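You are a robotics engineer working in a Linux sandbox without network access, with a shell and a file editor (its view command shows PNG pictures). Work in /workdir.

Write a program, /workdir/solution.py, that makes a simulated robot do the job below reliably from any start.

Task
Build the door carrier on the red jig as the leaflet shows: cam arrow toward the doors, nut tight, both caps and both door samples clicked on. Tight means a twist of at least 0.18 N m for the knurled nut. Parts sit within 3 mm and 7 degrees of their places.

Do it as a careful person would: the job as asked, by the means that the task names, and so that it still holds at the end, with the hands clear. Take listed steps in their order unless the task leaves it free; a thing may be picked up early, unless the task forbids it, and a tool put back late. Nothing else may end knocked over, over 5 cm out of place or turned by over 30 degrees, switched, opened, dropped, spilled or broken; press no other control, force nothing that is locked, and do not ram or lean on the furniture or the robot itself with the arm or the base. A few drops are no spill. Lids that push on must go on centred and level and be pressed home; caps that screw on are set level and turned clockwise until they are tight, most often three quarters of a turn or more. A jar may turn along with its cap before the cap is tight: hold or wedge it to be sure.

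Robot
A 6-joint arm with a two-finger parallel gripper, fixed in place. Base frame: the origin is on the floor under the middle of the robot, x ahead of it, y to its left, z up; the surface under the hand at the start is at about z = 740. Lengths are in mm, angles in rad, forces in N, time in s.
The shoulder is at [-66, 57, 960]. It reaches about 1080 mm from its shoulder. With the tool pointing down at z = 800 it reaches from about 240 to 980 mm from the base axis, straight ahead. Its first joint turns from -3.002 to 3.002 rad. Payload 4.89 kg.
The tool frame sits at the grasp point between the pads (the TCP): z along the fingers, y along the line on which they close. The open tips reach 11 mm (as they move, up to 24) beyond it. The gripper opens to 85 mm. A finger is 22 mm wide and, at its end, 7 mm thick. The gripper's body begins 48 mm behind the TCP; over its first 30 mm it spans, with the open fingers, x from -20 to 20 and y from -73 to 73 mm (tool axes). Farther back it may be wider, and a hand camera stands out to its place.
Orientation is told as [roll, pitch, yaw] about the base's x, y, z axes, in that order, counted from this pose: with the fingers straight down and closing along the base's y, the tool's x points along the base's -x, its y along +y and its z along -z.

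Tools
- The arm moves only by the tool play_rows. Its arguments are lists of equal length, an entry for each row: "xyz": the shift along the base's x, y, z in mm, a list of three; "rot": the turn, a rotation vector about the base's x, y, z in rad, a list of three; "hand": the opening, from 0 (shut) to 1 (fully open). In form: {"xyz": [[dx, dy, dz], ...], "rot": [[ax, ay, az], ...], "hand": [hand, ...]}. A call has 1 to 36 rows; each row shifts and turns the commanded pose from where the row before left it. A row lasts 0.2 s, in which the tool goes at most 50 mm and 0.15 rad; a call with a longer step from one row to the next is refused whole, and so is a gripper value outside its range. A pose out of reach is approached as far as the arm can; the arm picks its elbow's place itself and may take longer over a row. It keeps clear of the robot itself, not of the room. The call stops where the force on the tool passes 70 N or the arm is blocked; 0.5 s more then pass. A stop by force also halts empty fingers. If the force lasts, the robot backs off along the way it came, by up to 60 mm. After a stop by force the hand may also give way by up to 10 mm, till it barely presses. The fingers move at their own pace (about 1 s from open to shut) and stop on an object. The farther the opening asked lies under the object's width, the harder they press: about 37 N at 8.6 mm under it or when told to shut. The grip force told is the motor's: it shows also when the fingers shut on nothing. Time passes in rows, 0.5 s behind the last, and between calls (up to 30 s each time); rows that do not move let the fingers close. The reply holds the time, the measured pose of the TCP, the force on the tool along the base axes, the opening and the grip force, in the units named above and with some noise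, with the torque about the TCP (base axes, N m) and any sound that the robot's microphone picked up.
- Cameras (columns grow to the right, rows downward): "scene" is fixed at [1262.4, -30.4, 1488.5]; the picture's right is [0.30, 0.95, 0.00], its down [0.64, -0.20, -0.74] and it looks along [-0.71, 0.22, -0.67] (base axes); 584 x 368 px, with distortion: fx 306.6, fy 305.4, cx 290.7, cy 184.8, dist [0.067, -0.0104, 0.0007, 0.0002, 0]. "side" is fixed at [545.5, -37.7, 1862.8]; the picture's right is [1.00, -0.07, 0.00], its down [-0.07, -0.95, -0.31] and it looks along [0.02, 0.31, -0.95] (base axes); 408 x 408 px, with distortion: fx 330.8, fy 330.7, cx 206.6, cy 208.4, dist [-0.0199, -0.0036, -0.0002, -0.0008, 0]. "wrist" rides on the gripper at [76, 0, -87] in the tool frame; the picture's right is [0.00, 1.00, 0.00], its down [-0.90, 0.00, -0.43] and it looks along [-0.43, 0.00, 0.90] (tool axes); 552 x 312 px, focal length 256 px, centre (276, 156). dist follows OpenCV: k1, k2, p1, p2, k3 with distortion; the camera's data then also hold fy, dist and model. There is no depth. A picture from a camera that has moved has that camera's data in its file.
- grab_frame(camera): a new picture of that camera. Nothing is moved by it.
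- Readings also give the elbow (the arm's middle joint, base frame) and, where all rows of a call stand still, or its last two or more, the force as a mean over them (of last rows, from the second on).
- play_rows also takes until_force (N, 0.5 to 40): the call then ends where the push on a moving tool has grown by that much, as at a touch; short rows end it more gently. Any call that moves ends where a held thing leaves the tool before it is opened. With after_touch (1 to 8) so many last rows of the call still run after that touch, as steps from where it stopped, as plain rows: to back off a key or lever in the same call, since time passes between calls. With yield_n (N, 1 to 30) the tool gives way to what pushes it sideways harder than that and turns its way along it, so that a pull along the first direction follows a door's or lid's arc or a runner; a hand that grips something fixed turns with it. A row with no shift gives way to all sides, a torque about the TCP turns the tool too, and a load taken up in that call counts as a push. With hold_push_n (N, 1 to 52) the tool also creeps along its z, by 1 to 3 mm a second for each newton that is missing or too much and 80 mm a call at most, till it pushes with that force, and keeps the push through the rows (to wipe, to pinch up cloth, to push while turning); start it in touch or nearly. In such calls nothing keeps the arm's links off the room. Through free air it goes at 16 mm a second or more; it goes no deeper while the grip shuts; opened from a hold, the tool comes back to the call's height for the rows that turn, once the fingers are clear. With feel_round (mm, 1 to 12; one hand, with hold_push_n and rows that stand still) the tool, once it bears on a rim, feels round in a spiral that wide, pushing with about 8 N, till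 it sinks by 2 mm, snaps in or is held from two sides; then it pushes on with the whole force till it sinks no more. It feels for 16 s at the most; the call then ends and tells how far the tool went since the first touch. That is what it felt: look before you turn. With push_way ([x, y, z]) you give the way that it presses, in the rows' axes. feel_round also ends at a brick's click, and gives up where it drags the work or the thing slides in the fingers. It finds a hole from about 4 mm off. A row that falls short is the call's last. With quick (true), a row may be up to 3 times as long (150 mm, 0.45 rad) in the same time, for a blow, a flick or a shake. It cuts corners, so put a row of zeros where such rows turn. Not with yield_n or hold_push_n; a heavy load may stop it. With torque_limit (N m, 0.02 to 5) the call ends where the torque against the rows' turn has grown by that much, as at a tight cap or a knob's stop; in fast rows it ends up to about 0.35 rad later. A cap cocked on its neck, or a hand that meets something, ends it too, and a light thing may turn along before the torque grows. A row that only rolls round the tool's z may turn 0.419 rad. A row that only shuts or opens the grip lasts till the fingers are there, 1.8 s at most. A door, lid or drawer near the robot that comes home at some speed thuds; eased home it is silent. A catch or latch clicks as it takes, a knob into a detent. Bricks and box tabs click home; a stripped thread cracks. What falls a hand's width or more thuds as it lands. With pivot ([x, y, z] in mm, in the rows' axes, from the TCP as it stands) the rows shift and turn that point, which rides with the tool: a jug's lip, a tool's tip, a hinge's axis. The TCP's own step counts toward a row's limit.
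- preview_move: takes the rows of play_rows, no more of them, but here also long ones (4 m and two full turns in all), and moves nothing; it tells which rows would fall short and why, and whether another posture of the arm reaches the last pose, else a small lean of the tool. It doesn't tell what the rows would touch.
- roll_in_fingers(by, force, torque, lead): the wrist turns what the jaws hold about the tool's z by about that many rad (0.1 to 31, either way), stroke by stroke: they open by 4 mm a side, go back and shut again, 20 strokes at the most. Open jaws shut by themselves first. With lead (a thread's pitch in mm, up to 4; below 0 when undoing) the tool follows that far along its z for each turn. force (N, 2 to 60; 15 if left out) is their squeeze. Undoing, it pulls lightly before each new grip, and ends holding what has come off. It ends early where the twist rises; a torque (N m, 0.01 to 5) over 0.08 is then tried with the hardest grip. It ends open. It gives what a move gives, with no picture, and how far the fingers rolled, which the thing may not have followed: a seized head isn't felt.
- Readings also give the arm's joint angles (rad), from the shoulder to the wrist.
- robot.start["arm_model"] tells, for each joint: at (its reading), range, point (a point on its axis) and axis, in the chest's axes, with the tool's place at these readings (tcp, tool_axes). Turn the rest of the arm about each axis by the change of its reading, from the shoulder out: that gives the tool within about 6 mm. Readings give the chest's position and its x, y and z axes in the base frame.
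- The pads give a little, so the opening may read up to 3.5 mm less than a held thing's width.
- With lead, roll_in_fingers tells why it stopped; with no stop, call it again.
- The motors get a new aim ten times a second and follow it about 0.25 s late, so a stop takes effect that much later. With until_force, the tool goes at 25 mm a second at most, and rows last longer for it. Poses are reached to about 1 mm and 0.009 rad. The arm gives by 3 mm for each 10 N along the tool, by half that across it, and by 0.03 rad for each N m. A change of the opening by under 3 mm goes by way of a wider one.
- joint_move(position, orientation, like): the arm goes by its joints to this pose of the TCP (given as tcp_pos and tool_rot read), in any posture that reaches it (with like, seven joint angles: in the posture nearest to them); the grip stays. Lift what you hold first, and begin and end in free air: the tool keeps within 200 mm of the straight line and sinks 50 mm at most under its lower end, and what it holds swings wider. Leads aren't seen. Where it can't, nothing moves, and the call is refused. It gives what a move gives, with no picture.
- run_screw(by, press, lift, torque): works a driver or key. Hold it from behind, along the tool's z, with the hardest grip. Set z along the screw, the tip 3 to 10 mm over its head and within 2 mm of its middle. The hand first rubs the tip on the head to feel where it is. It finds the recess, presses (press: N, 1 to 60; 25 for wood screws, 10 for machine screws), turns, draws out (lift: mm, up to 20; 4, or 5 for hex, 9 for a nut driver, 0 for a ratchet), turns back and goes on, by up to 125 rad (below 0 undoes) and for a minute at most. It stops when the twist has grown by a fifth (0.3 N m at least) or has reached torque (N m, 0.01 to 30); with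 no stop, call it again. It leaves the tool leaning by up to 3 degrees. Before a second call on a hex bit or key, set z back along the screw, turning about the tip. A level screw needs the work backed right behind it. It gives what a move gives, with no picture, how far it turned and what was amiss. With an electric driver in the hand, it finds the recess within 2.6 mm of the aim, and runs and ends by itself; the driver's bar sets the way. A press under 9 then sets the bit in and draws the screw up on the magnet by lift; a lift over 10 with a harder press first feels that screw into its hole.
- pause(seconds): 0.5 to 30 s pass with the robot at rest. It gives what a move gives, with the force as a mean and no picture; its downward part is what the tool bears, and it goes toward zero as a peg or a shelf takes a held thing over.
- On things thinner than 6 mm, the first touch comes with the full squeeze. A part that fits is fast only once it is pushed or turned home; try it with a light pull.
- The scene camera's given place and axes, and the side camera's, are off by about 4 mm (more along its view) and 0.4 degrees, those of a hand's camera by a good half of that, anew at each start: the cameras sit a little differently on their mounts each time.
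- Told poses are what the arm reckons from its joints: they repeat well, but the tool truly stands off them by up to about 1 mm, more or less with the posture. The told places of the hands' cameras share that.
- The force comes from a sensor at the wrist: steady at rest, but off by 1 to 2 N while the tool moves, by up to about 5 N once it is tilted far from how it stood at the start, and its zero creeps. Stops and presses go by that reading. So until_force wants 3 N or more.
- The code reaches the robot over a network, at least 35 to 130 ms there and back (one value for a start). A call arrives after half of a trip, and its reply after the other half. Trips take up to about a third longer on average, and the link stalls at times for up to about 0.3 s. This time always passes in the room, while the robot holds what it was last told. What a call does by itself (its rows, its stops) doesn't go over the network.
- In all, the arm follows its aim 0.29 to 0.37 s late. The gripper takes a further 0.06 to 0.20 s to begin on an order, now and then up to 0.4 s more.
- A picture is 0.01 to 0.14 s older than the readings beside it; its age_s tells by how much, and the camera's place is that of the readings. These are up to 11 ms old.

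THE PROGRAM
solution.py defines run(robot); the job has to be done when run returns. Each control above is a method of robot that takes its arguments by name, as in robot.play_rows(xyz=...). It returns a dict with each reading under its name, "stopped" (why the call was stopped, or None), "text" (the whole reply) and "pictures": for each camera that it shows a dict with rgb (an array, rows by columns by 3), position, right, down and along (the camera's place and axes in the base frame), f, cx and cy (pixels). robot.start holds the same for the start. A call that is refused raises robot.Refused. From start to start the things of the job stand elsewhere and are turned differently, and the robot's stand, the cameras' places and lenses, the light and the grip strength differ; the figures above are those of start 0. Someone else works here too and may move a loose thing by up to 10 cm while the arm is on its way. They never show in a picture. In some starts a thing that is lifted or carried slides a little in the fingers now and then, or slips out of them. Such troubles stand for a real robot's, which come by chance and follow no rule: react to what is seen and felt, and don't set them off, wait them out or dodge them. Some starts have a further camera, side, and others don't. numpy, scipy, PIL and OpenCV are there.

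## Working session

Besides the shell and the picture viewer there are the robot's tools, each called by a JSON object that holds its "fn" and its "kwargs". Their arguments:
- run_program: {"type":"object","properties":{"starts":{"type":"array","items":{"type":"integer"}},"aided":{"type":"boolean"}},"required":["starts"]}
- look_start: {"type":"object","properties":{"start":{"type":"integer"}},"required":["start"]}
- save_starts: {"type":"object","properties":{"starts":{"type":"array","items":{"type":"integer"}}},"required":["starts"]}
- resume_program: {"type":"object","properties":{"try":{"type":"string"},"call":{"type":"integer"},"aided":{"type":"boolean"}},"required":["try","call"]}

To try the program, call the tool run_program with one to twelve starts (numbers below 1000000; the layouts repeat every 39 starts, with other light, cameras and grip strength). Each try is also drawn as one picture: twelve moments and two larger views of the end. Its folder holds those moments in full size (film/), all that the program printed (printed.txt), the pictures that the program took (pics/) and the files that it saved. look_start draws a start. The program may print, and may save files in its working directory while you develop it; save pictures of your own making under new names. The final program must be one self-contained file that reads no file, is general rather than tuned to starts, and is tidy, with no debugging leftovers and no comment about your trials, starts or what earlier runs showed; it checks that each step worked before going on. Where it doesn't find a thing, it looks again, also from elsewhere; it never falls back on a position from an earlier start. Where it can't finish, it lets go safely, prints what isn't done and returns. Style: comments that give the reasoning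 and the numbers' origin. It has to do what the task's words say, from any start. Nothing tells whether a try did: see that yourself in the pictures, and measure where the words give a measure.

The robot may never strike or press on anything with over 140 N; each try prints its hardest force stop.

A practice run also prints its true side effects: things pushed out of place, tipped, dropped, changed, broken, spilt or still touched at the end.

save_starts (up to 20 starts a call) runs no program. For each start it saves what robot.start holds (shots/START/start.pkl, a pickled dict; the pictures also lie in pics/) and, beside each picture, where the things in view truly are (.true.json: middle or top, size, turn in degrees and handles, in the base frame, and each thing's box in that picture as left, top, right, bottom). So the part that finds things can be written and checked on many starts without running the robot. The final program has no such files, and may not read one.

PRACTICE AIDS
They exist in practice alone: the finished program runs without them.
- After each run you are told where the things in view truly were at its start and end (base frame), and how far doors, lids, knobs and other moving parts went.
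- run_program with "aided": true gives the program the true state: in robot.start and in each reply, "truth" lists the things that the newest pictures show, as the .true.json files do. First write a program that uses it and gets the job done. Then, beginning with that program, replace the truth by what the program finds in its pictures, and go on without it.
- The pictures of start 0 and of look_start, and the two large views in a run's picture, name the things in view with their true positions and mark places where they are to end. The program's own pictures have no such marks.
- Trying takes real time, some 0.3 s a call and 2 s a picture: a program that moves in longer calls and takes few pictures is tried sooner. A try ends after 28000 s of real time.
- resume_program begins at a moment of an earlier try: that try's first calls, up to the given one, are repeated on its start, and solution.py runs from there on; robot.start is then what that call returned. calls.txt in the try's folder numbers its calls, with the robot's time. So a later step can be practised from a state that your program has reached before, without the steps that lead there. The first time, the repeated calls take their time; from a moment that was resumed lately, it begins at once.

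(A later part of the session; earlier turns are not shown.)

```bash
cd /workdir && wc -l src/*.py dev/*.py && cat src/a_geometry.py src/b_shapes.py
```

```text
   213 src/a_geometry.py
   166 src/b_shapes.py
   222 src/c_vision.py
   348 src/d_motion.py
   949 dev/_all.py
    56 dev/aid.py
    56 dev/base.py
    42 dev/dims.py
    87 dev/exp1.py
    10 dev/exp2.py
    21 dev/exp3.py
    23 dev/fake.py
    28 dev/fitjig.py
    36 dev/fitparts.py
    22 dev/fitsmall.py
    19 dev/geo.py
    23 dev/ja.py
    12 dev/ja2.py
    12 dev/ja3.py
    19 dev/ja4.py
    25 dev/lib.py
    13 dev/show.py
    42 dev/t1.py
     9 dev/t2.py
    11 dev/t3.py
    13 dev/t4.py
    11 dev/t5.py
     8 dev/t6.py
     9 dev/truth.py
  2505 total
import functools
import itertools

import cv2
import numpy as np
from scipy import ndimage
from scipy.spatial.transform import Rotation

cv2.setNumThreads(1)


# ======================================================================================
# Poses (4 x 4 matrices, mm) and shapes
# ======================================================================================

X, Y, Z = np.eye(3)
rad = np.radians


def unit(v):
    return v / np.maximum(np.linalg.norm(v, axis=-1, keepdims=True), 1e-9)


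def pose(at=(0, 0, 0), turn=(0, 0, 0)):
    """A pose from a position and a rotation vector or matrix."""
    T = np.eye(4)
    turn = np.asarray(turn, float)
    T[:3, :3] = turn if turn.ndim == 2 else cv2.Rodrigues(turn)[0]
    T[:3, 3] = at
    return T


def flat(x, y, z, yaw=0.0):
    return pose((x, y, z), Z * yaw)


def inv(T):
    return pose(-T[:3, :3].T @ T[:3, 3], T[:3, :3].T)


def apply(T, points):
    return np.asarray(points, float) @ T[:3, :3].T + T[:3, 3]


def shifted(T, by):
    return pose(T[:3, 3] + by, T[:3, :3])


def rotvec(R):
    return Rotation.from_matrix(R[:3, :3]).as_rotvec()


def yaw_of(T):
    return np.arctan2(T[1, 0], T[0, 0])


def tilt_of(T):
    return np.arccos(np.clip(T[2, 2], -1, 1))


def wrap(angle):
    return (angle + np.pi) % (2 * np.pi) - np.pi


def turn_between(a, b):
    """The shortest rotation (as a vector) that takes direction a to direction b."""
    axis = np.cross(a, b)
    if np.linalg.norm(axis) < 1e-6:
        axis = np.cross(a, X if abs(a[0]) < 0.9 else Y)
    return unit(axis) * np.arccos(np.clip(np.dot(a, b), -1, 1))


def disc(radius):
    """A round kernel for widening or narrowing masks and maps."""
    k = np.arange(-int(radius), int(radius) + 1)
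    return (np.hypot(k, k[:, None]) <= radius + 0.3).astype(np.uint8)


def ring(outline, z):
    return np.c_[outline, np.full(len(outline), float(z))]


def circle(r, x=0.0, y=0.0, n=24):
    a = np.arange(n) * 2 * np.pi / n
    return np.c_[x + r * np.cos(a), y + r * np.sin(a)]


def rect(x0, x1, y0, y1):
    return np.array([(x0, y0), (x1, y0), (x1, y1), (x0, y1)], float)


def mirrored(right_half):
    half = np.array(right_half, float)
    return np.r_[half, half[::-1] * (-1, 1)]


def prism(outline, z0, z1):
    """A convex solid is kept as its two end rings, corner by corner."""
    return np.array([ring(outline, z0), ring(outline, z1)])


def box(x0, x1, y0, y1, z0, z1):
    return prism(rect(x0, x1, y0, y1), z0, z1)


def faces(solid):
    """Outward normals and offsets of a solid's side faces, then of its two ends."""
    low, high = solid
    middle = solid.mean(axis=(0, 1))
    side = np.cross(np.roll(high, -1, 0) - low, high - np.roll(low, -1, 0))
    end = np.cross(low - low.mean(0), np.roll(low, -1, 0) - low.mean(0)).sum(0)
    normals = unit(np.r_[side, [end, end]])
    points = np.r_[low, [low[0], high[0]]]
    normals *= np.sign(((points - middle) * normals).sum(1))[:, None]
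    return normals, (normals * points).sum(1)


def hidden(eye, points, normals, offsets):
    """Which points a convex solid hides from the eye (clipping of the lines of sight)."""
    room = offsets - 0.15 - points @ normals.T
    rate = (eye - points) @ normals.T
    t = room / np.where(np.abs(rate) < 1e-9, 1e-9, rate)
    enter = np.where(rate < 0, t, 0).max(1)
    leave = np.where(rate >= 0, t, 1).min(1)
    return enter < leave


class Shape:
    """Convex solids plus flat marks (hole rims, labels), sampled along their edges.

    Solids in `bulk` hide things and stand in the way, but their edges are not matched.
    A mark is (closed outline, normal of the face it lies on).
    """

    def __init__(self, solids, marks=(), bulk=(), step=2.5):
        self.solids = list(solids) + list(bulk)
        self.faces = [faces(s) for s in self.solids]
        self.corners = np.concatenate([s.reshape(-1, 3) for s in self.solids])
        self.middle = (self.corners.min(0) + self.corners.max(0)) / 2
        self.radius = np.linalg.norm(self.corners - self.middle, axis=1).max()
        rows = [np.zeros((0, 12))]
        for k, (low, high) in enumerate(solids):
            normals, n, edges = self.faces[k][0], len(low), []
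            for i in range(n):
                j = (i + 1) % n
                edges += [(low[i], low[j], normals[i], normals[n]),
                          (high[i], high[j], normals[i], normals[n + 1]),
                          (low[j], high[j], normals[i], normals[j])]
            samples = self._sample(edges, step)
            for other, (normals, offsets) in enumerate(self.faces):
                if other != k:  # a joint between two solids shows no edge
                    samples = samples[(samples[:, :3] @ normals.T - offsets).max(1) > 0.3]
            rows.append(samples)
        unmarked = sum(map(len, rows))
        for outline, normal in marks:
            edges = [(a, b, normal, normal) for a, b in zip(outline, np.roll(outline, -1, 0))]
            rows.append(self._sample(edges, step / 2))
        self.points, self.along, self.side_a, self.side_b = np.split(np.concatenate(rows), 4, axis=1)
        self.marked = np.arange(len(self.points)) >= unmarked
        # Facets of a round side show an edge only where they form the outline.
        self.smooth = ((self.side_a * self.side_b).sum(1) > 0.9) & ~self.marked

    def skin(self):
        """Points on the surface, close enough that no finger fits between them."""
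        step = 4.0 if self.radius < 60 else 6.0 if self.radius < 240 else 14.0
        return np.concatenate([self._skin(s, step) for s in self.solids])

    @staticmethod
    def _sample(edges, step):
        rows = []
        for a, b, side_a, side_b in edges:
            n = max(1, round(np.linalg.norm(b - a) / step))
            points = a + np.outer((np.arange(n) + 0.5) / n, b - a)
            rows.append(np.c_[points, np.tile(np.r_[unit(b - a), side_a, side_b], (n, 1))])
        return np.concatenate(rows)

    @staticmethod
    def _skin(solid, step):
        low, high = solid
        lines = []
        for t in np.linspace(0, 1, int(np.linalg.norm(high - low, axis=1).max() / step) + 2):
            loop = low + t * (high - low)
            middle = loop.mean(0)
            inward = int(np.linalg.norm(loop - middle, axis=1).max() / step) + 1 if t in (0, 1) else 1
            for k in range(inward):
                a = loop + (middle - loop) * k / inward
                for p, q in zip(a, np.roll(a, -1, 0)):
                    lines.append(np.linspace(p, q, int(np.linalg.norm(q - p) / step) + 1, endpoint=False))
        points = np.concatenate(lines)
        return points[np.unique(np.round(points * 1.5 / step), axis=0, return_index=True)[1]]

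    def hides(self, T, eye, points):
        """Which points (base frame) this shape, standing at T, hides from the eye."""
        back = inv(T)
        eye, points = apply(back, eye), apply(back, points)
        sight = unit(points - eye)
        near = np.flatnonzero(np.linalg.norm(np.cross(self.middle - eye, sight), axis=1) < self.radius)
        out = np.zeros(len(points), bool)
        for normals, offsets in self.faces if len(near) else ():
            out[near] |= hidden(eye, points[near], normals, offsets)
        return out

    def visible(self, T, eye):
        """Indices of the edge samples that can show from the eye."""
        sight = unit(apply(inv(T), eye) - self.points)
        a, b = (sight * self.side_a).sum(1), (sight * self.side_b).sum(1)
        index = np.flatnonzero(np.where(self.smooth, a * b < 0, np.maximum(a, b) > 0.05))
        return index[~self.hides(T, eye, apply(T, self.points[index]))]

    def depth_inside(self, points):
        """How deep points (own frame) lie inside the shape; below zero they are outside."""
        return np.max([(offsets - points @ normals.T).min(1) for normals, offsets in self.faces], axis=0)


# ======================================================================================
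# The things of the job. Sizes in mm, measured on close pictures from several sides.
# Each shape's origin lies on its underside, under the hole or pin that locates it.
# ======================================================================================

def rod(r, x, y, z0, z1):
    return prism(circle(r, x, y, 16), z0, z1)


def pin(x, y, z0, z1):
    """An 8 mm pin whose last 4 mm taper."""
    return [rod(4, x, y, z0, z1 - 4), np.array([ring(circle(4, x, y, 16), z1 - 4), ring(circle(2.6, x, y, 16), z1)])]


def swept(profile, y0, y1):
    """A profile given in x and z, drawn out along y."""
    x, z = np.array(profile, float).T
    return np.array([np.c_[x, np.full(len(x), y), z] for y in (y0, y1)])


def rounded_box(x0, x1, y0, y1, z0, z1, r=2.5):
    """Rounded long edges count only where they form the outline, hence the fine facets."""
    a = rad([0, 22.5, 45, 67.5, 90])
    section = np.concatenate([np.c_[y + r * np.cos(a + k * np.pi / 2), z + r * np.sin(a + k * np.pi / 2)]
                              for k, (y, z) in enumerate([(y1 - r, z1 - r), (y0 + r, z1 - r),
                                                          (y0 + r, z0 + r), (y1 - r, z0 + r)])])
    return np.array([np.c_[np.full(len(section), x), section] for x in (x0, x1)])


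def on_top(outline, z):
    return ring(outline, z), Z


def arm_seat(side):
    """An arm's place on the jig: on pins 40 and 70 mm from the stud, 45 degrees off the middle."""
    return flat(0, 0, 100, rad(-90 + 45 * side)) @ flat(40, 0, 0)


def jig_shape():
    """Origin: on the table under the stud; the doors come at -y, the dampers at +y."""
    solids = [prism(mirrored([(129.8, -165), (169.7, -110), (60.5, 64)]), 0, 10.9),
              prism(mirrored([(44.8, -75.2), (74.7, -45.3), (74.7, 61.4)]), 92.6, 99.9),
              box(-6.8, 6.8, -6.8, 6.8, 99.9, 122.1), rod(4.75, 0, 0, 122.1, 138.5),
              box(-61.8, 61.8, 33.6, 55.8, 99.9, 108.4)]
    marks = [on_top(rect(-25.5, 25.5, -150.1, -131), 10.9)]
    for side in (-1, 1):
        marks.append(on_top(rect(7.4 * side, 58.7 * side, 37.2, 52.1), 108.4))
        on_arm = pin(0, 0, -0.1, 17.1) + pin(30, 0, -0.1, 17.1) + [
            box(120.6, 138.2, -24.6, 24.6, -89.1, -22.5),
            box(120.6, 138.2, 18.6, 24.6, -22.5, -16), box(120.6, 138.2, -24.6, -18.6, -22.5, -16)]
        solids += [apply(arm_seat(side), s) for s in on_arm]
    return Shape(solids, marks, bulk=[rod(22, 0, 0, 10.9, 92.6)], step=4)


def board_shape(side):
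    """side is +1 for the right board and -1 for the left, its mirror image."""
    fittings = [box(-97, -61, 11, 59, 12, 44), box(-97, -61, -129, -78, 12, 22), rod(3, -6.5, -30.5, 12, 18)]
    fittings += [box(x, x + 7, y, y + 16, 12, 33) for x in (53.5, 79) for y in (41, 133)]
    return Shape([box(-115, 115, -165, 165, 0, 12)], bulk=[s * (side, 1, 1) for s in fittings], step=6)


def holder_shape(side):
    """The socket opens toward +x; the side block of the right holder lies at -y."""
    mouth = np.array([(61.2, -11.1, 3.5), (61.2, 11.1, 3.5), (61.2, 11.1, 19.6), (61.2, -11.1, 19.6)])
    return Shape([rounded_box(-20.2, 61.2, -15.9, 15.9, 0, 27),
                  rounded_box(4, 59, -28.9, -15.9, 2.5, 23.2) * (1, side, 1)],
                 [on_top(circle(3.8), 27), on_top(circle(7, 45), 27), on_top(rect(14, 19.9, -8.4, 8.4), 27),
                  on_top(rect(23, 28.9, -8.4, 8.4), 27), (mouth, X)])


def door_shape():
    """The panel's back lies at y = 0; the tongue points along +y, its middle at z = 86.5."""
    taper = np.array([[(-w, y, 86.5 - h), (w, y, 86.5 - h), (w, y, 86.5 + h), (-w, y, 86.5 + h)]
                      for w, y, h in ((10.25, 43.7, 7.5), (6.05, 50.1, 3.5))])
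    plate = swept([(31.5, 95.3), (-31.5, 95.3), (-31.5, 70), (-24, 62), (24, 62), (31.5, 70)], 0, 4.6)
    knob = swept(circle(10, 0, 49, 12), -35.5, -17.8)
    return Shape([box(-59.9, 59.9, -17.8, 0, 0, 99.8), plate, box(-12.5, 12.5, 4.6, 24.5, 75.5, 97.8),
                  box(-10.25, 10.25, 24.5, 43.7, 79, 94), taper], bulk=[knob], step=3)


def cam_shape():
    """A disc drawn out to a nose along +x, which carries the arrow."""
    a = rad(np.linspace(53.5, 306.5, 27))
    outline = np.r_[27.5 * np.c_[np.cos(a), np.sin(a)], [(40.6, -1.7), (40.6, 1.7)]]
    return Shape([prism(outline, 0, 12)], [on_top(rect(-7.2, 7.2, -7.2, 7.2), 12),
                                           on_top([(21.7, -7.3), (37, 0), (21.7, 7.3)], 12)])


def washer_shape(r, height, hole):
    return Shape([prism(circle(r, n=32), 0, height)],
                 [on_top(circle(hole), height), (ring(circle(hole), 0), -Z)])


LEAFLET_SLOPE = pose((0, 0, 9), X * rad(60))  # an A3 sheet that leans back by 30 degrees
SHAPES = {
    "jig": jig_shape(),
    "left board": board_shape(-1),
    "right board": board_shape(1),
    "leaflet": Shape([apply(LEAFLET_SLOPE, box(-210, 210, 0, 297, -2, 0))],
                     bulk=[np.array([[(x, 2, 0), (x, 200, 0), (x, 125, 215)] for x in (-200, 200)], float)], step=8),
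    "arm": Shape([box(-20.5, 48.2, -18, 18, 0, 12.5),
                  swept([(48.2, 0), (110.4, -22), (110.4, -9.5), (48.2, 12.5)], -18, 18),
                  box(110.4, 203.4, -18, 18, -22, -9.5), box(200.3, 203.4, -18, 18, -9.5, 11.8),
                  *pin(182, 0, -9.5, 36.4)],
                 [on_top(circle(4.4), 12.5), on_top(circle(4.4, 30), 12.5)], step=3),
    "left holder": holder_shape(-1),
    "right holder": holder_shape(1),
    "door": door_shape(),
    "damper": Shape([box(-25, 25, -7, 7, 0, 19),
                     np.array([np.c_[np.full(16, x), circle(2.3, 0, 7, 16)] for x in (25, 38)])], step=2),
    "cam": cam_shape(),
    "nut": washer_shape(16.8, 15, 5.7),
    "bush": washer_shape(13, 8, 4.8),
    "cap": Shape([prism(circle(10, n=32), 0, 13), np.array([ring(circle(10, n=32), 13), ring(circle(9, n=32), 14)])],
                 [(ring(circle(4.3), 0), -Z)]),
}


# The hand. Its camera sits in the tool frame as the robot's description gives it.
HAND_CAMERA = pose((75.6, 0, -87), np.array([(0, 1, 0), (-0.9027, 0, -0.4303), (-0.4303, 0, 0.9027)]).T)
FULL_OPENING = 85.0


def tip_reach(opening):
    """How far the tips stand beyond the TCP: they ride on links of 57 mm (11 open, 24 shut)."""
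    return np.sqrt(57.05 ** 2 - (opening / 2 - 5.2) ** 2) - 32.6


@functools.lru_cache(None)
def finger_shape(opening):
    """What the fingers hide in the hand camera's picture, with a millimetre to spare."""
    h, tip = opening / 2, tip_reach(opening)
    one = [box(-12, 12, h - 1, h + 8, tip - 38, tip + 1), box(-10, 10, h + 7, h + 15, tip - 38, tip - 4),
           box(-16, 16, h - 1, h + 20, tip - 58, tip - 36), box(-15, 15, h + 15, h + 36, tip - 56, tip - 37),
           np.array([ring(rect(-15, 15, h + 15, h + 36), tip - 45), ring(rect(-15, 15, 45, 75), -70)])]
    return Shape([], bulk=one + [s * (1, -1, 1) for s in one])


def hand_boxes(opening, shut=None):
    """Boxes (low and high corners, y >= 0 half) round the hand while it shuts down to `shut`."""
    shut = opening if shut is None else shut
    h, inner, high, low = opening / 2, shut / 2, tip_reach(opening), tip_reach(shut)
    return np.array([
        [(-11, inner, high - 8), (11, h + 7.5, low)],  # tips
        [(-11, inner, high - 38), (11, h + 14, low - 6)],  # fingers
        [(-16, inner, high - 58), (16, h + 32, low - 36)],  # knuckles
        [(-19, -9, -50), (19, min(h + 44, 74), low - 52)],  # links
        [(-30, -9, -90), (30, 46, -50)], [(-19, -9, -90), (19, 74, -48)],  # body
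        [(-43, -9, -290), (43, 45, -85)],  # flange and wrist
        [(40, -9, -130), (108, 20, -72)], [(-60, -9, -128), (-30, 25, -76)],  # camera, cable box
    ], float)


@functools.lru_cache(None)
def hand_skin(opening, shut):
    """Points on those boxes, 12 mm apart and up to the flange."""
    points = []
    for low, high in hand_boxes(opening, shut):
        low = np.maximum(low, (-200, 0, -200))
        grid = np.meshgrid(*[np.linspace(a, b, int((b - a) / 12) + 2) for a, b in zip(low, high)])
        grid = np.stack(grid, -1).reshape(-1, 3)
        points.append(grid[((grid == low) | (grid == high)).any(1)])
    points = np.concatenate(points)
    return np.r_[points, points * (1, -1, 1)]
```

```bash
cd /workdir && cat src/c_vision.py
```

```text
# ======================================================================================
# Pictures, and fitting a shape's edges to them
# ======================================================================================

class View:
    """One picture with the pose of its camera (x right, y down, z along the view)."""

    def __init__(self, picture, mount=None, opening=None):
        self.f, self.centre = picture["f"], np.array([picture["cx"], picture["cy"]])
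        rgb = np.ascontiguousarray(picture["rgb"])
        if "dist" in picture:
            lens = np.array([[self.f, 0, picture["cx"]], [0, picture["fy"], picture["cy"]], [0, 0, 1]])
            ideal = np.array([[self.f, 0, picture["cx"]], [0, self.f, picture["cy"]], [0, 0, 1]])
            rgb = cv2.undistort(rgb, lens, np.array(picture["dist"], float), None, ideal)
        self.rgb = rgb
        axes = Rotation.from_matrix(np.array([picture[k] for k in ("right", "down", "along")]).T)
        self.told = pose(picture["position"], axes.as_matrix())
        self.mount = mount  # the hand camera's correction, shared by all of its views
        self.screens = []  # (shape, pose) of what stands before everything else
        if opening is not None:
            self.tool = self.told @ inv(HAND_CAMERA)
            self.screens.append((finger_shape(round(opening)), self.tool))

    @property
    def levels(self):
        return self.rgb.astype(np.float32)

    @property
    def T(self):
        return self.told if self.mount is None else self.told @ self.mount

    @property
    def eye(self):
        return self.T[:3, 3]

    def project(self, points):
        q = apply(inv(self.T), points)
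        return self.centre + self.f * q[..., :2] / np.maximum(q[..., 2:], 1.0)

    def rays(self, pixels):
        p = (np.asarray(pixels, float) - self.centre) / self.f
        return np.concatenate([p, np.ones_like(p[..., :1])], -1) @ self.T[:3, :3].T

    def on_level(self, pixels, z):
        rays = self.rays(pixels)
        return self.eye + rays * (z - self.eye[2]) / np.minimum(rays[..., 2:], -1e-3)

    def inside(self, pixels, margin=2.0):
        size = np.array(self.rgb.shape[1::-1])
        return ((pixels > margin) & (pixels < size - 1 - margin)).all(-1)

    def sees(self, points, others=()):
        """Which points lie in the picture, behind neither the hand nor the other things."""
        seen = self.inside(self.project(points))
        for shape, T in [*self.screens, *others]:
            if seen.any():
                seen[seen] = ~shape.hides(T, self.eye, points[seen])
        return seen

    def colours(self, pixels):
        p = np.asarray(pixels, np.float32)
        grid = p.reshape(-1, p.shape[-2] if p.ndim > 2 else 1, 2)
        out = cv2.remap(self.levels, grid, None, cv2.INTER_LINEAR, borderMode=cv2.BORDER_REPLICATE)
        return out.reshape(*p.shape[:-1], 3)

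    def mask(self, shape, T):
        """The pixels that a shape covers."""
        out = np.zeros(self.rgb.shape[:2], np.uint8)
        for solid in shape.solids:
            corners = apply(T, solid.reshape(-1, 3))
            if apply(inv(self.T), corners)[:, 2].max() > 5:
                hull = cv2.convexHull(np.clip(self.project(corners), -2e4, 2e4).astype(np.float32))
                cv2.fillConvexPoly(out, np.round(hull * 8).astype(np.int32), 1, shift=3)
        return out > 0


class Edges:
    """A shape's visible edge samples in one view, with the contrast along their normals."""

    STEP = 0.5  # px between the entries of a profile

    def __init__(self, view, shape, T, others, reach):
        index = shape.visible(T, view.eye)
        self.index = index = index[view.sees(apply(T, shape.points[index]), others)]
        self.count = len(index)
        if not self.count:
            return
        self.points = points = apply(T, shape.points[index])
        self.pixels = view.project(points)
        tangent = unit(view.project(points + 0.2 * shape.along[index] @ T[:3, :3].T) - self.pixels)
        self.normal = tangent[:, ::-1] * (1, -1)
        # pixels along the normal for each mm that a point moves
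        q = apply(inv(view.T), points)
        self.gain = (np.c_[self.normal, -(self.normal * q[:, :2]).sum(1) / q[:, 2]]
                     * view.f / q[:, 2:]) @ view.T[:3, :3].T
        self.offsets = np.arange(-np.ceil(reach), np.ceil(reach) + 0.01, self.STEP)
        s = np.r_[self.offsets[0] - [1, 0.5], self.offsets, self.offsets[-1] + [0.5, 1]]
        line = self.pixels[:, None] + s[:, None] * self.normal[:, None]
        left, mid, right = view.colours([line + k * tangent[:, None] for k in (-1, 0, 1)])
        strip = (left + mid + right) / 3
        across = np.linalg.norm(strip[:, 4:] - strip[:, :-4], axis=2)
        along = np.linalg.norm(ndimage.uniform_filter1d(left - right, 3, axis=1)[:, 2:-2], axis=2)
        self.slope = across
        # Contrast against the local brightness; edges that cross the sample's do not count.
        contrast = np.maximum(across - 0.6 * along, 0) / (strip[:, 2:-2].mean(2) + 25)
        peak = across >= ndimage.maximum_filter1d(across, 5, axis=1)
        peak[:, [0, -1]] = False
        self.strength = peak * contrast ** 2 / (contrast ** 2 + 0.12 ** 2)

    def jacobian(self, origin, axes):
        """Pixels per mm of shift and per rad of turn about `origin`, along the given axes."""
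        return np.c_[self.gain @ axes, np.cross(self.points - origin, self.gain) @ axes]

    def spread(self, width):
        """Profiles in which a peak also counts, for less, up to `width` px beside it."""
        out = self.strength.copy()
        for k in range(1, int(width / self.STEP) + 1):
            fade = 1 - (k * self.STEP / (width + self.STEP)) ** 2
            out[:, k:] = np.maximum(out[:, k:], fade * self.strength[:, :-k])
            out[:, :-k] = np.maximum(out[:, :-k], fade * self.strength[:, k:])
        return out

    def match(self, width):
        """Offset (px) and weight of the best peak near each sample."""
        vote = self.strength / (1 + (self.offsets / width) ** 2) ** 2
        best = np.clip(vote.argmax(1), 1, len(self.offsets) - 2)
        row = np.arange(self.count)
        a, b, c = (self.slope[row, best + k] for k in (-1, 0, 1))
        fine = np.clip(0.5 * (a - c) / np.minimum(a - 2 * b + c, -1e-3), -1, 1)
        return self.offsets[best] + fine * self.STEP, vote[row, best]


class Fit:
    def __init__(self, T, score, count):
        self.T, self.score, self.count = T, score, count


def nudged(T, delta, origin, axes):
    return pose(origin + axes @ delta[:3], axes @ delta[3:]) @ shifted(T, -origin)


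def fit(shape, T, views, sigma, others=(), axes=None, pivot=None, search=True):
    """The pose near T at which the shape's edges lie best on those of the pictures.

    sigma: how far T may be off (three mm, three rad; 0 keeps that freedom fixed), along
    `axes` and about `pivot` (a point of the shape). A coarse vote over many poses comes
    first, so that a neighbouring edge does not catch the fit; least squares follow.
    The score is the share of the visible edges that was found.
    """
    sigma = np.asarray(sigma, float)
    axes = np.eye(3) if axes is None else axes
    pivot = shape.middle if pivot is None else np.asarray(pivot, float)
    dice = np.random.default_rng(0)
    moved = np.zeros(6)

    def edges(reach):
        found = [Edges(v, shape, T, others, reach) for v in views]
        return [e for e in found if e.count]

    doubt = sigma
    while search:
        scale = max(v.f / np.linalg.norm(v.eye - apply(T, pivot)) for v in views)
        reach = 2.5 * scale * np.hypot(doubt[:3].max(), doubt[3:].max() * shape.radius * 0.7)
        if reach < 3:
            break
        found = edges(min(reach, 40) + 2)
        if not found:
            break
        trials = np.r_[np.zeros((1, 6)), dice.normal(size=(1200, 6))]
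        votes = np.zeros(len(trials))
        for e in found:
            some = np.unique(np.linspace(0, e.count - 1, 160).astype(int))
            table = np.pad(e.spread(max(1.0, reach / 6))[some], ((0, 0), (1, 1)))
            shift = e.jacobian(apply(T, pivot), axes)[some] @ (trials * doubt).T
            column = np.clip(np.rint((shift - e.offsets[0]) / e.STEP) + 1, 0, table.shape[1] - 1).astype(int)
            votes += np.take_along_axis(table, column, 1).mean(0) * e.count
        far = (((moved + trials * doubt) / np.maximum(sigma, 1e-9)) ** 2).sum(1)
        best = trials[np.argmax(votes / sum(e.count for e in found) - 0.004 * far)] * doubt
        T, moved, doubt = nudged(T, best, apply(T, pivot), axes), moved + best, doubt / 3
    score = count = 0
    for width in (2.0, 1.5, 1.0, 1.0):
        found = edges(4)
        count = sum(e.count for e in found)
        if count < 8:
            return Fit(T, 0.0, count)
        J = np.concatenate([e.jacobian(apply(T, pivot), axes) for e in found]) * sigma
        offset, weight = np.concatenate([e.match(width) for e in found], axis=1)
        score = np.concatenate([e.match(1.5)[1] for e in found]).mean()
        # Neighbouring samples err alike, so each is trusted to 1 px only.
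        step = np.linalg.solve((J.T * weight) @ J + np.eye(6),
                               J.T @ (weight * offset) - moved / np.maximum(sigma, 1e-9)) * sigma
        T, moved = nudged(T, step, apply(T, pivot), axes), moved + step
    return Fit(T, score, count)


def calibrate(shape, T, views, mount):
    """Correct the hand camera's mount (in place) on a shape seen from several sides.

    Returns the shape's pose. Each view may be off by a little on its own, as the arm's
    reckoning differs with its posture.
    """
    # how far off the mount (3 mm, 0.3 degrees), the level shape and the single views may be
    sigma = np.r_[[2.5] * 3, [0.005] * 3, 8, 8, 0.4, 0.001, 0.001, 0.05, [0.3] * (3 * len(views))]
    moved = np.zeros(len(sigma))
    for width in (4, 3, 2.5, 2, 1.5, 1.2, 1, 1):
        normal, pull = np.eye(len(sigma)), -moved / sigma
        for k, view in enumerate(views):
            own = slice(12 + 3 * k, 15 + 3 * k)
            edges = Edges(view, shape, shifted(T, moved[own]), (), 2 * width + 2)
            if edges.count:
                offset, weight = edges.match(width)
                J = np.zeros((edges.count, len(sigma)))
                J[:, :6] = -edges.jacobian(view.eye, view.T[:3, :3])
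                J[:, 6:12], J[:, own] = edges.jacobian(T[:3, 3], np.eye(3)), edges.gain
                J *= sigma
                normal, pull = normal + (J.T * weight) @ J, pull + J.T @ (weight * offset)
        step = np.linalg.solve(normal, pull) * sigma
        mount[:] = mount @ pose(step[:3], step[3:6])
        T, moved = nudged(T, step[6:12], T[:3, 3], np.eye(3)), moved + step
    return T
```

```bash
cd /workdir && cat src/d_motion.py
```

```text
# ======================================================================================
# The arm: what it reaches, what stands in its way, and moving it
# ======================================================================================

DOWN = np.diag([-1.0, 1.0, -1.0])  # the tool's axes at roll = pitch = yaw = 0


class Trouble(Exception):
    """A step did not work out; whoever catches this looks again and retries, or gives up."""


class Kinematics:
    """Closed-form joint angles of this six-joint arm, in the elbow-up posture it starts in."""

    def __init__(self, start):
        model = start["arm_model"]
        p, axis = np.array(model["point"]), np.array(model["axis"])
        self.foot = np.array(start["chest position"]) + p[0]
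        self.upper, self.fore = (np.linalg.norm(np.cross(b - a, axis[1])) for a, b in ((p[1], p[3]), (p[3], p[4])))
        self.offset = (p[5] - p[0]) @ axis[1]
        self.link = (p[5] - p[6]) @ axis[5]
        self.hand = (np.array(model["tcp"]) - p[5]) @ axis[6]

    def solve(self, T):
        """(reach to spare in mm, turn of the first joint, of the last, points along the wrist)."""
        wrist = T[:3, 3] - self.hand * T[:3, 2] - self.foot
        r = np.hypot(*wrist[:2])
        first = np.arctan2(wrist[1], wrist[0]) - np.arcsin(min(1.0, self.offset / r))
        out, side = np.array([np.cos(first), np.sin(first), 0]), np.array([-np.sin(first), np.cos(first), 0])
        link = unit(np.cross(T[:3, 2], side))
        bend = wrist - self.link * link
        span = np.hypot(bend @ out, bend[2])
        last = np.arctan2(T[:3, 0] @ np.cross(link, T[:3, 2]), -T[:3, 0] @ link)
        # Stay off a stretched or folded elbow, the wrist's singular pose and the last joint's end.
        spare = min(self.upper + self.fore - 6 - span, bend @ out - 200,
                    300 * (0.9 - abs(T[:3, 2] @ side)), 300 * (2.97 - abs(last)))
        end = bend - self.offset * side
        lift = np.arctan2(bend[2], bend @ out) + np.arccos(min(1.0, span / (self.upper + self.fore)))
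        elbow = self.upper * (np.cos(lift) * out + np.sin(lift) * Z)
        return spare, first, last, self.foot + np.array([wrist, bend, *np.linspace(end, elbow, 5)[:4]])

    def reaches(self, T, spare=0.0):
        return self.solve(T)[0] >= spare

    def lean_and_spin(self, T):
        """The tool's lean from straight down, and its yaw counted as the joints wind it up."""
        lean = turn_between(-Z, T[:3, 2])
        spin = yaw_of(pose(turn=-lean)[:3, :3] @ T[:3, :3] @ DOWN)
        _, first, last, _ = self.solve(T)
        return np.r_[lean, first - last + wrap(spin - first + last)]

    def between(self, A, B, step=45.0, turn=0.14):
        """Poses along the straight way from A to B that do not wind the last joint past its end."""
        a, b = self.lean_and_spin(A), self.lean_and_spin(B)
        n = int(max(np.linalg.norm(B[:3, 3] - A[:3, 3]) / step,
                    (np.linalg.norm(b[:3] - a[:3]) + abs(b[3] - a[3])) / turn)) + 1
        poses = []
        for t in np.arange(1, n + 1) / n:
            c = a + t * (b - a)
            poses.append(pose(A[:3, 3] + t * (B[:3, 3] - A[:3, 3]),
                              (pose(turn=c[:3]) @ flat(0, 0, 0, c[3]))[:3, :3] @ DOWN))
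        return poses


class Thing:
    def __init__(self, kind, T):
        self.kind, self.shape, self.T = kind, SHAPES[kind], T
        self.built = False

    @property
    def middle(self):
        return apply(self.T, self.shape.middle)


class World:
    """The things that have been found, as obstacles and as screens before the camera."""

    CELL, CORNER, CELLS = 5.0, np.array([-1150.0, -1300.0]), (520, 520)  # a map round the whole reach

    def __init__(self, kinematics):
        self.kinematics = kinematics
        self.table = 740.0
        self.things = []
        self.top = np.zeros(self.CELLS, np.float32)  # mm inside the table's outline
        self.room = np.full(self.CELLS, 1e3, np.float32)  # mm from where a wall may stand

    def cells(self, points):
        index = np.clip(np.rint((points[..., :2] - self.CORNER) / self.CELL).astype(int), 0, self.CELLS[0] - 1)
        return index[..., 0], index[..., 1]

    def set_outline(self, points):
        """Walls may stand right at the table's edges, except on the robot's side."""
        def inside(points):
            hull = cv2.convexHull(np.transpose(self.cells(points)[::-1]).astype(np.int32))
            filled = cv2.fillConvexPoly(np.zeros(self.CELLS, np.uint8), hull, 1)
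            return self.CELL * (cv2.distanceTransform(filled, cv2.DIST_L2, 5)
                                - cv2.distanceTransform(1 - filled, cv2.DIST_L2, 5))
        self.top = inside(points)
        self.room = inside(np.r_[points[:, :2], circle(380, *self.kinematics.foot[:2])]) + 25

    def heights(self, margins, but=()):
        """For each margin, a map of the highest point within that distance."""
        top = np.full(self.CELLS, self.table, np.float32)
        for thing in self.things:
            if thing not in but:
                points = apply(thing.T, thing.shape.skin)
                np.maximum.at(top, self.cells(points), points[:, 2])
        return [cv2.dilate(top, disc(margin / self.CELL)) for margin in margins]

    def all(self, *kinds):
        return [t for t in self.things if t.kind in kinds]

    def screens(self, *but):
        return [(t.shape, t.T) for t in self.things if t not in but]

    def clearance(self, T, boxes, but=(), enough=40.0):
        """The least gap (mm, `enough` at most) between the hand at T, its arm and all else."""
        half = (boxes[:, 1] - boxes[:, 0]) / 2
        centre = boxes.mean(1)
        lowest = (T[2, 3] + centre[:, 0] * T[2, 0] + centre[:, 2] * T[2, 2] - np.abs(centre[:, 1] * T[2, 1])
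                  - half @ np.abs(T[2, :3])).min()
        gap = min(enough, lowest - self.table)
        joints = self.kinematics.solve(T)[3]
        axis = T[:3, 3] - np.outer([0, 80, 160, 240], T[:3, 2])
        rim = apply(T, [(108, 0, -100), (-60, 0, -100), (0, 74, -50), (0, -74, -50), (0, 0, 20)])
        gap = min(gap, joints[:, 2].min() - 62 - self.table,
                  self.room[self.cells(rim)].min(), self.room[self.cells(joints[:2])].min() - 62)
        for thing in self.things:
            if thing in but or np.linalg.norm(np.r_[axis, joints] - thing.middle, axis=1).min() > thing.shape.radius + 190:
                continue
            points = apply(thing.T, thing.shape.skin)
            points = points[points[:, 2] > lowest - gap]
            if not len(points):
                continue
            if points[:, 2].max() > joints[:, 2].min() - 62 - gap:  # the wrist's bodies are 62 mm round
                gap = min(gap, np.linalg.norm(points[:, None] - joints, axis=2).min() - 62)
            local = apply(inv(T), points)
            local[:, 1] = np.abs(local[:, 1])
            local = local[((local > boxes[:, 0].min(0) - enough) & (local < boxes[:, 1].max(0) + enough)).all(1)]
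            if len(local):
                out = np.abs(local[:, None] - centre) - half
                gap = min(gap, (np.linalg.norm(np.maximum(out, 0), axis=2) + np.minimum(out.max(2), 0)).min())
        return gap


class Hand:
    """Sends the rows, keeps track of the commanded pose and knows what the fingers hold."""

    def __init__(self, robot, world):
        self.robot, self.world, self.kinematics = robot, world, world.kinematics
        self.mount = np.eye(4)  # correction of the hand camera's told pose
        self.held = self.grip = None  # the thing in the fingers, and its pose in the tool frame
        self._read(robot.start)
        self.aim, self.asked = self.T, min(self.opening, FULL_OPENING)

    def _read(self, reply):
        self.reply = reply
        self.T = pose(reply["tcp_pos"], Rotation.from_euler("xyz", reply["tool_rot"]).as_matrix() @ DOWN)
        self.opening, self.force = reply["opening"], np.array(reply["contact_force"])
        if self.held:
            self.held.T = self.T @ self.grip

    def call(self, control, **arguments):
        """One control of the robot after which the commanded pose is known only as measured."""
        try:
            self._read(getattr(self.robot, control)(**arguments))
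        except self.robot.Refused as refusal:
            raise Trouble(f"{control} was refused: {refusal}")
        self.aim = self.T
        return self.reply

    def play(self, poses, opening=None, **manner):
        """Go through the poses, a row each. Returns why the robot stopped early, if it did."""
        if opening is not None:
            self.asked = float(np.clip(opening, 0, FULL_OPENING))
        for k in range(0, len(poses), 36):
            chain = [self.aim, *poses[k:k + 36]]
            self.call("play_rows", xyz=[(b[:3, 3] - a[:3, 3]).tolist() for a, b in zip(chain, chain[1:])],
                      rot=[rotvec(b[:3, :3] @ a[:3, :3].T).tolist() for a, b in zip(chain, chain[1:])],
                      hand=[self.asked / FULL_OPENING] * (len(chain) - 1), **manner)
            if self.reply["stopped"]:
                return self.reply["stopped"]
            if not set(manner) - {"until_force"} and np.linalg.norm(self.T[:3, 3] - chain[-1][:3, 3]) < 15:
                self.aim = chain[-1]
        return None

    def line(self, T, step=45.0, opening=None, **manner):
        return self.play(self.kinematics.between(self.aim, T, step), opening, **manner)

    def settle(self, goal):
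        """Bring the measured pose as near to a close goal as the robot can.

        Its aim moves in whole steps of 1 mm and 0.009 rad, so whole steps are asked for.
        """
        for _ in range(3):
            shift = np.round(goal[:3, 3] - self.T[:3, 3])
            turn = np.round(rotvec(goal[:3, :3] @ self.T[:3, :3].T) / 0.009) * 0.009
            if np.abs(goal[:3, 3] - self.T[:3, 3]).max() < 0.62 and np.abs(rotvec(goal @ inv(self.T))).max() < 0.0055:
                break
            if self.line(nudged(self.aim, np.r_[shift, turn], self.aim[:3, 3], np.eye(3)), 25):
                raise Trouble(f"the hand was stopped: {self.reply['stopped']}")

    def set_opening(self, opening):
        self.play([self.aim], opening)

    def boxes(self, opening=None):
        """The hand's boxes, and those round the solids of what it holds."""
        boxes = list(hand_boxes(self.opening if opening is None else max(opening, self.opening),
                                self.opening if opening is None else min(opening, self.opening)))
        for solid in self.held.shape.solids if self.held else ():
            p = apply(self.grip, solid.reshape(-1, 3))
            boxes.append([(p[:, 0].min(), -9, p[:, 2].min()), (p[:, 0].max(), np.abs(p[:, 1]).max(), p[:, 2].max())])
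        return np.array(boxes)

    def gap(self, T, opening=None, enough=40.0):
        return self.world.clearance(T, self.boxes(opening), [self.held], enough)

    def outside(self, opening):
        """Points on the hand and on what it holds (tool frame), about 12 mm apart."""
        points = [hand_skin(round(max(opening, self.opening)), round(min(opening, self.opening)))]
        if self.held:
            skin = self.held.shape.skin
            points.append(apply(self.grip, skin[np.unique(np.round(skin / 8), axis=0, return_index=True)[1]]))
        return np.concatenate(points)

    def route(self, goal, opening):
        """Poses along the best of some bowed ways to the goal, each no higher than it must be.

        A way keeps 22 mm clear, and 8 mm near its ends; it leaves and reaches them upright.
        Height costs most with a load, since a thing that falls from low down stays near.
        """
        world, kinematics, start = self.world, self.kinematics, self.aim
        tight, wide, wider = world.heights((9, 24, 75), [self.held])
        wide = np.maximum(wide, world.table + 14)  # a small part may lie where none was seen
        outside = self.outside(opening)
        straight = [start] + kinematics.between(start, goal, 14, 0.07)
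        t = np.linspace(0, 1, len(straight))
        across = unit(np.cross(Z, goal[:3, 3] - start[:3, 3] + X * 1e-3))
        length = np.linalg.norm((goal - start)[:2, 3])

        def reached(T):
            inward = unit((kinematics.foot - T[:3, 3]) * (1, 1, 0))
            near = np.linalg.norm((kinematics.foot - T[:3, 3])[:2]) < 500
            for shift in np.arange(0, 130, 10) * (-1 if near else 1):
                if kinematics.reaches(shifted(T, inward * shift), -3):
                    return shifted(T, inward * shift)

        def room(T):
            return world.room[world.cells(apply(T, outside))].min()

        def least(T):
            from_end = min(np.linalg.norm((T - end)[:2, 3]) for end in (start, goal))
            heights, spare = (tight, 6) if from_end < 45 else (wide, 22)
            points, joints = apply(T, outside), kinematics.solve(T)[3]
            lacking = max((heights[world.cells(points)] + spare - points[:, 2]).max(),
                          (wider[world.cells(joints)] + 66 - joints[:, 2]).max())
            return T[2, 3] + lacking + 1e3 * (room(T) < wall)

        best, wall = None, min(0, room(start) - 5, room(goal) - 5)
        for bow in (0, 60, -60, 130, -130, 220, -220):
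            if bow and (abs(bow) > length + 60 and best or best and best[0] < np.hypot(length, 2 * bow) + 60):
                continue
            way = [shifted(T, across * bow * np.sin(np.pi * k)) for T, k in zip(straight, t)]
            for _ in range(2):  # higher up the reach is shorter
                way = [reached(T) for T in way]
                if any(T is None for T in way):
                    break
                at = np.array([T[:3, 3] for T in way])
                along = np.r_[0, np.cumsum(np.maximum(np.linalg.norm(np.diff(at[:, :2], axis=0), axis=1), 4))]
                z = np.array([least(T) for T in way])
                z = np.maximum(z, [T[2, 3] for T in straight]) if not self.held else z
                z[[0, -1]] = np.maximum(z[[0, -1]], (start[2, 3], goal[2, 3]))
                z = (z - 0.8 * np.maximum(np.abs(along[:, None] - along) - 15, 0)).max(1)
                z = np.minimum(np.maximum.accumulate(z), np.maximum.accumulate(z[::-1])[::-1])
                way = [shifted(T, Z * (height - T[2, 3])) for T, height in zip(way, z)]
            else:
                at = np.array([T[:3, 3] for T in (start, *way, goal)])
                high = (at[1:, 2] - world.table) / 100
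                cost = np.linalg.norm(np.diff(at, axis=0), axis=1) @ (1 + high ** 2 if self.held else high ** 0)
                if z.max() < world.table + 520 and (best is None or cost < best[0]):
                    best = cost, way
        if best is None:
            raise Trouble("no free way for the hand")
        return best[1]

    def go(self, goal, opening=None):
        """Travel through free air, slower with a load. The arm lags, so it rests a row at corners."""
        way = self.route(goal, self.asked if opening is None else opening)
        step = 30 if self.held else 48
        poses = []
        for leg in ([way[0]], way, [goal]):
            last = poses[-1] if poses else self.aim
            if max(np.abs(T - last).max() for T in leg) < 1e-3:
                continue
            fine = [T for a, b in zip([last, *leg], leg) for T in self.kinematics.between(a, b, 6, 0.035)]
            for T, following in zip(fine, fine[1:]):
                if (np.linalg.norm((following - last)[:3, 3]) > step
                        or np.linalg.norm(rotvec(following @ inv(last))) > 0.145):
                    poses.append(last := T)
            poses += [fine[-1]] * (1 if leg[-1] is goal else 2)
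        if self.play(poses or [goal], opening):
            raise Trouble(f"the hand was stopped on its way: {self.reply['stopped']}")

    def picture(self):
        picture = self.robot.grab_frame(camera="wrist")["pictures"]["wrist"]
        return View(picture, self.mount, self.opening)

    def stance(self, target, heading, tilt, distance):
        """The tool pose whose camera looks at the target, `tilt` from straight down."""
        camera = flat(*target, heading) @ pose(turn=-Y * tilt) @ pose(Z * distance, np.array([Y, X, -Z]).T)
        return camera @ inv(HAND_CAMERA)

    def look_at(self, target, distance, tilt=rad(20), heading=None, subject=None, unlike=()):
        """Take a picture from the handiest free pose near the wished one that shows the target.

        With `unlike` (earlier views) the line of sight differs from theirs by 25 degrees or more.
        """
        target = np.asarray(target, float)
        now = self.kinematics.lean_and_spin(self.aim)[3]
        heading = now if heading is None else heading
        probes = target + [(0, 0, 0)]
        if subject is not None:
            top = apply(subject.T, subject.shape.corners)
            probes = top[np.linspace(0, len(top) - 1, 16).astype(int)]
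        screens = self.world.screens(subject, self.held)
        options = []
        for turn, t, far in itertools.product(rad(np.arange(-180, 180, 22.5)), rad([0, 12, 25, 38, 50, 62]),
                                              (1.0, 1.2, 1.5, 1.9)):
            options.append((abs(turn) * 0.5 + abs(t - tilt) * 2 + (far - 1) * 2.5, heading + turn, t, far * distance))
        best = None
        for cost, *how in sorted(options):
            if best is not None and cost > best[0]:
                break
            T = self.stance(target, *how)
            eye = apply(T, HAND_CAMERA[:3, 3])
            if any(unit(eye - target) @ unit(v.eye - target) > np.cos(rad(25)) for v in unlike):
                continue
            if not self.kinematics.reaches(T, 5) or self.gap(T, enough=19) < 18:
                continue
            cost += 6 * np.any([shape.hides(at, eye, probes) for shape, at in screens] or [[False]], axis=0).mean()
            if best is None or cost < best[0]:
                best = cost, T
        if best is None:
            raise Trouble("no pose to look from")
        self.go(best[1])
        return self.picture()
```

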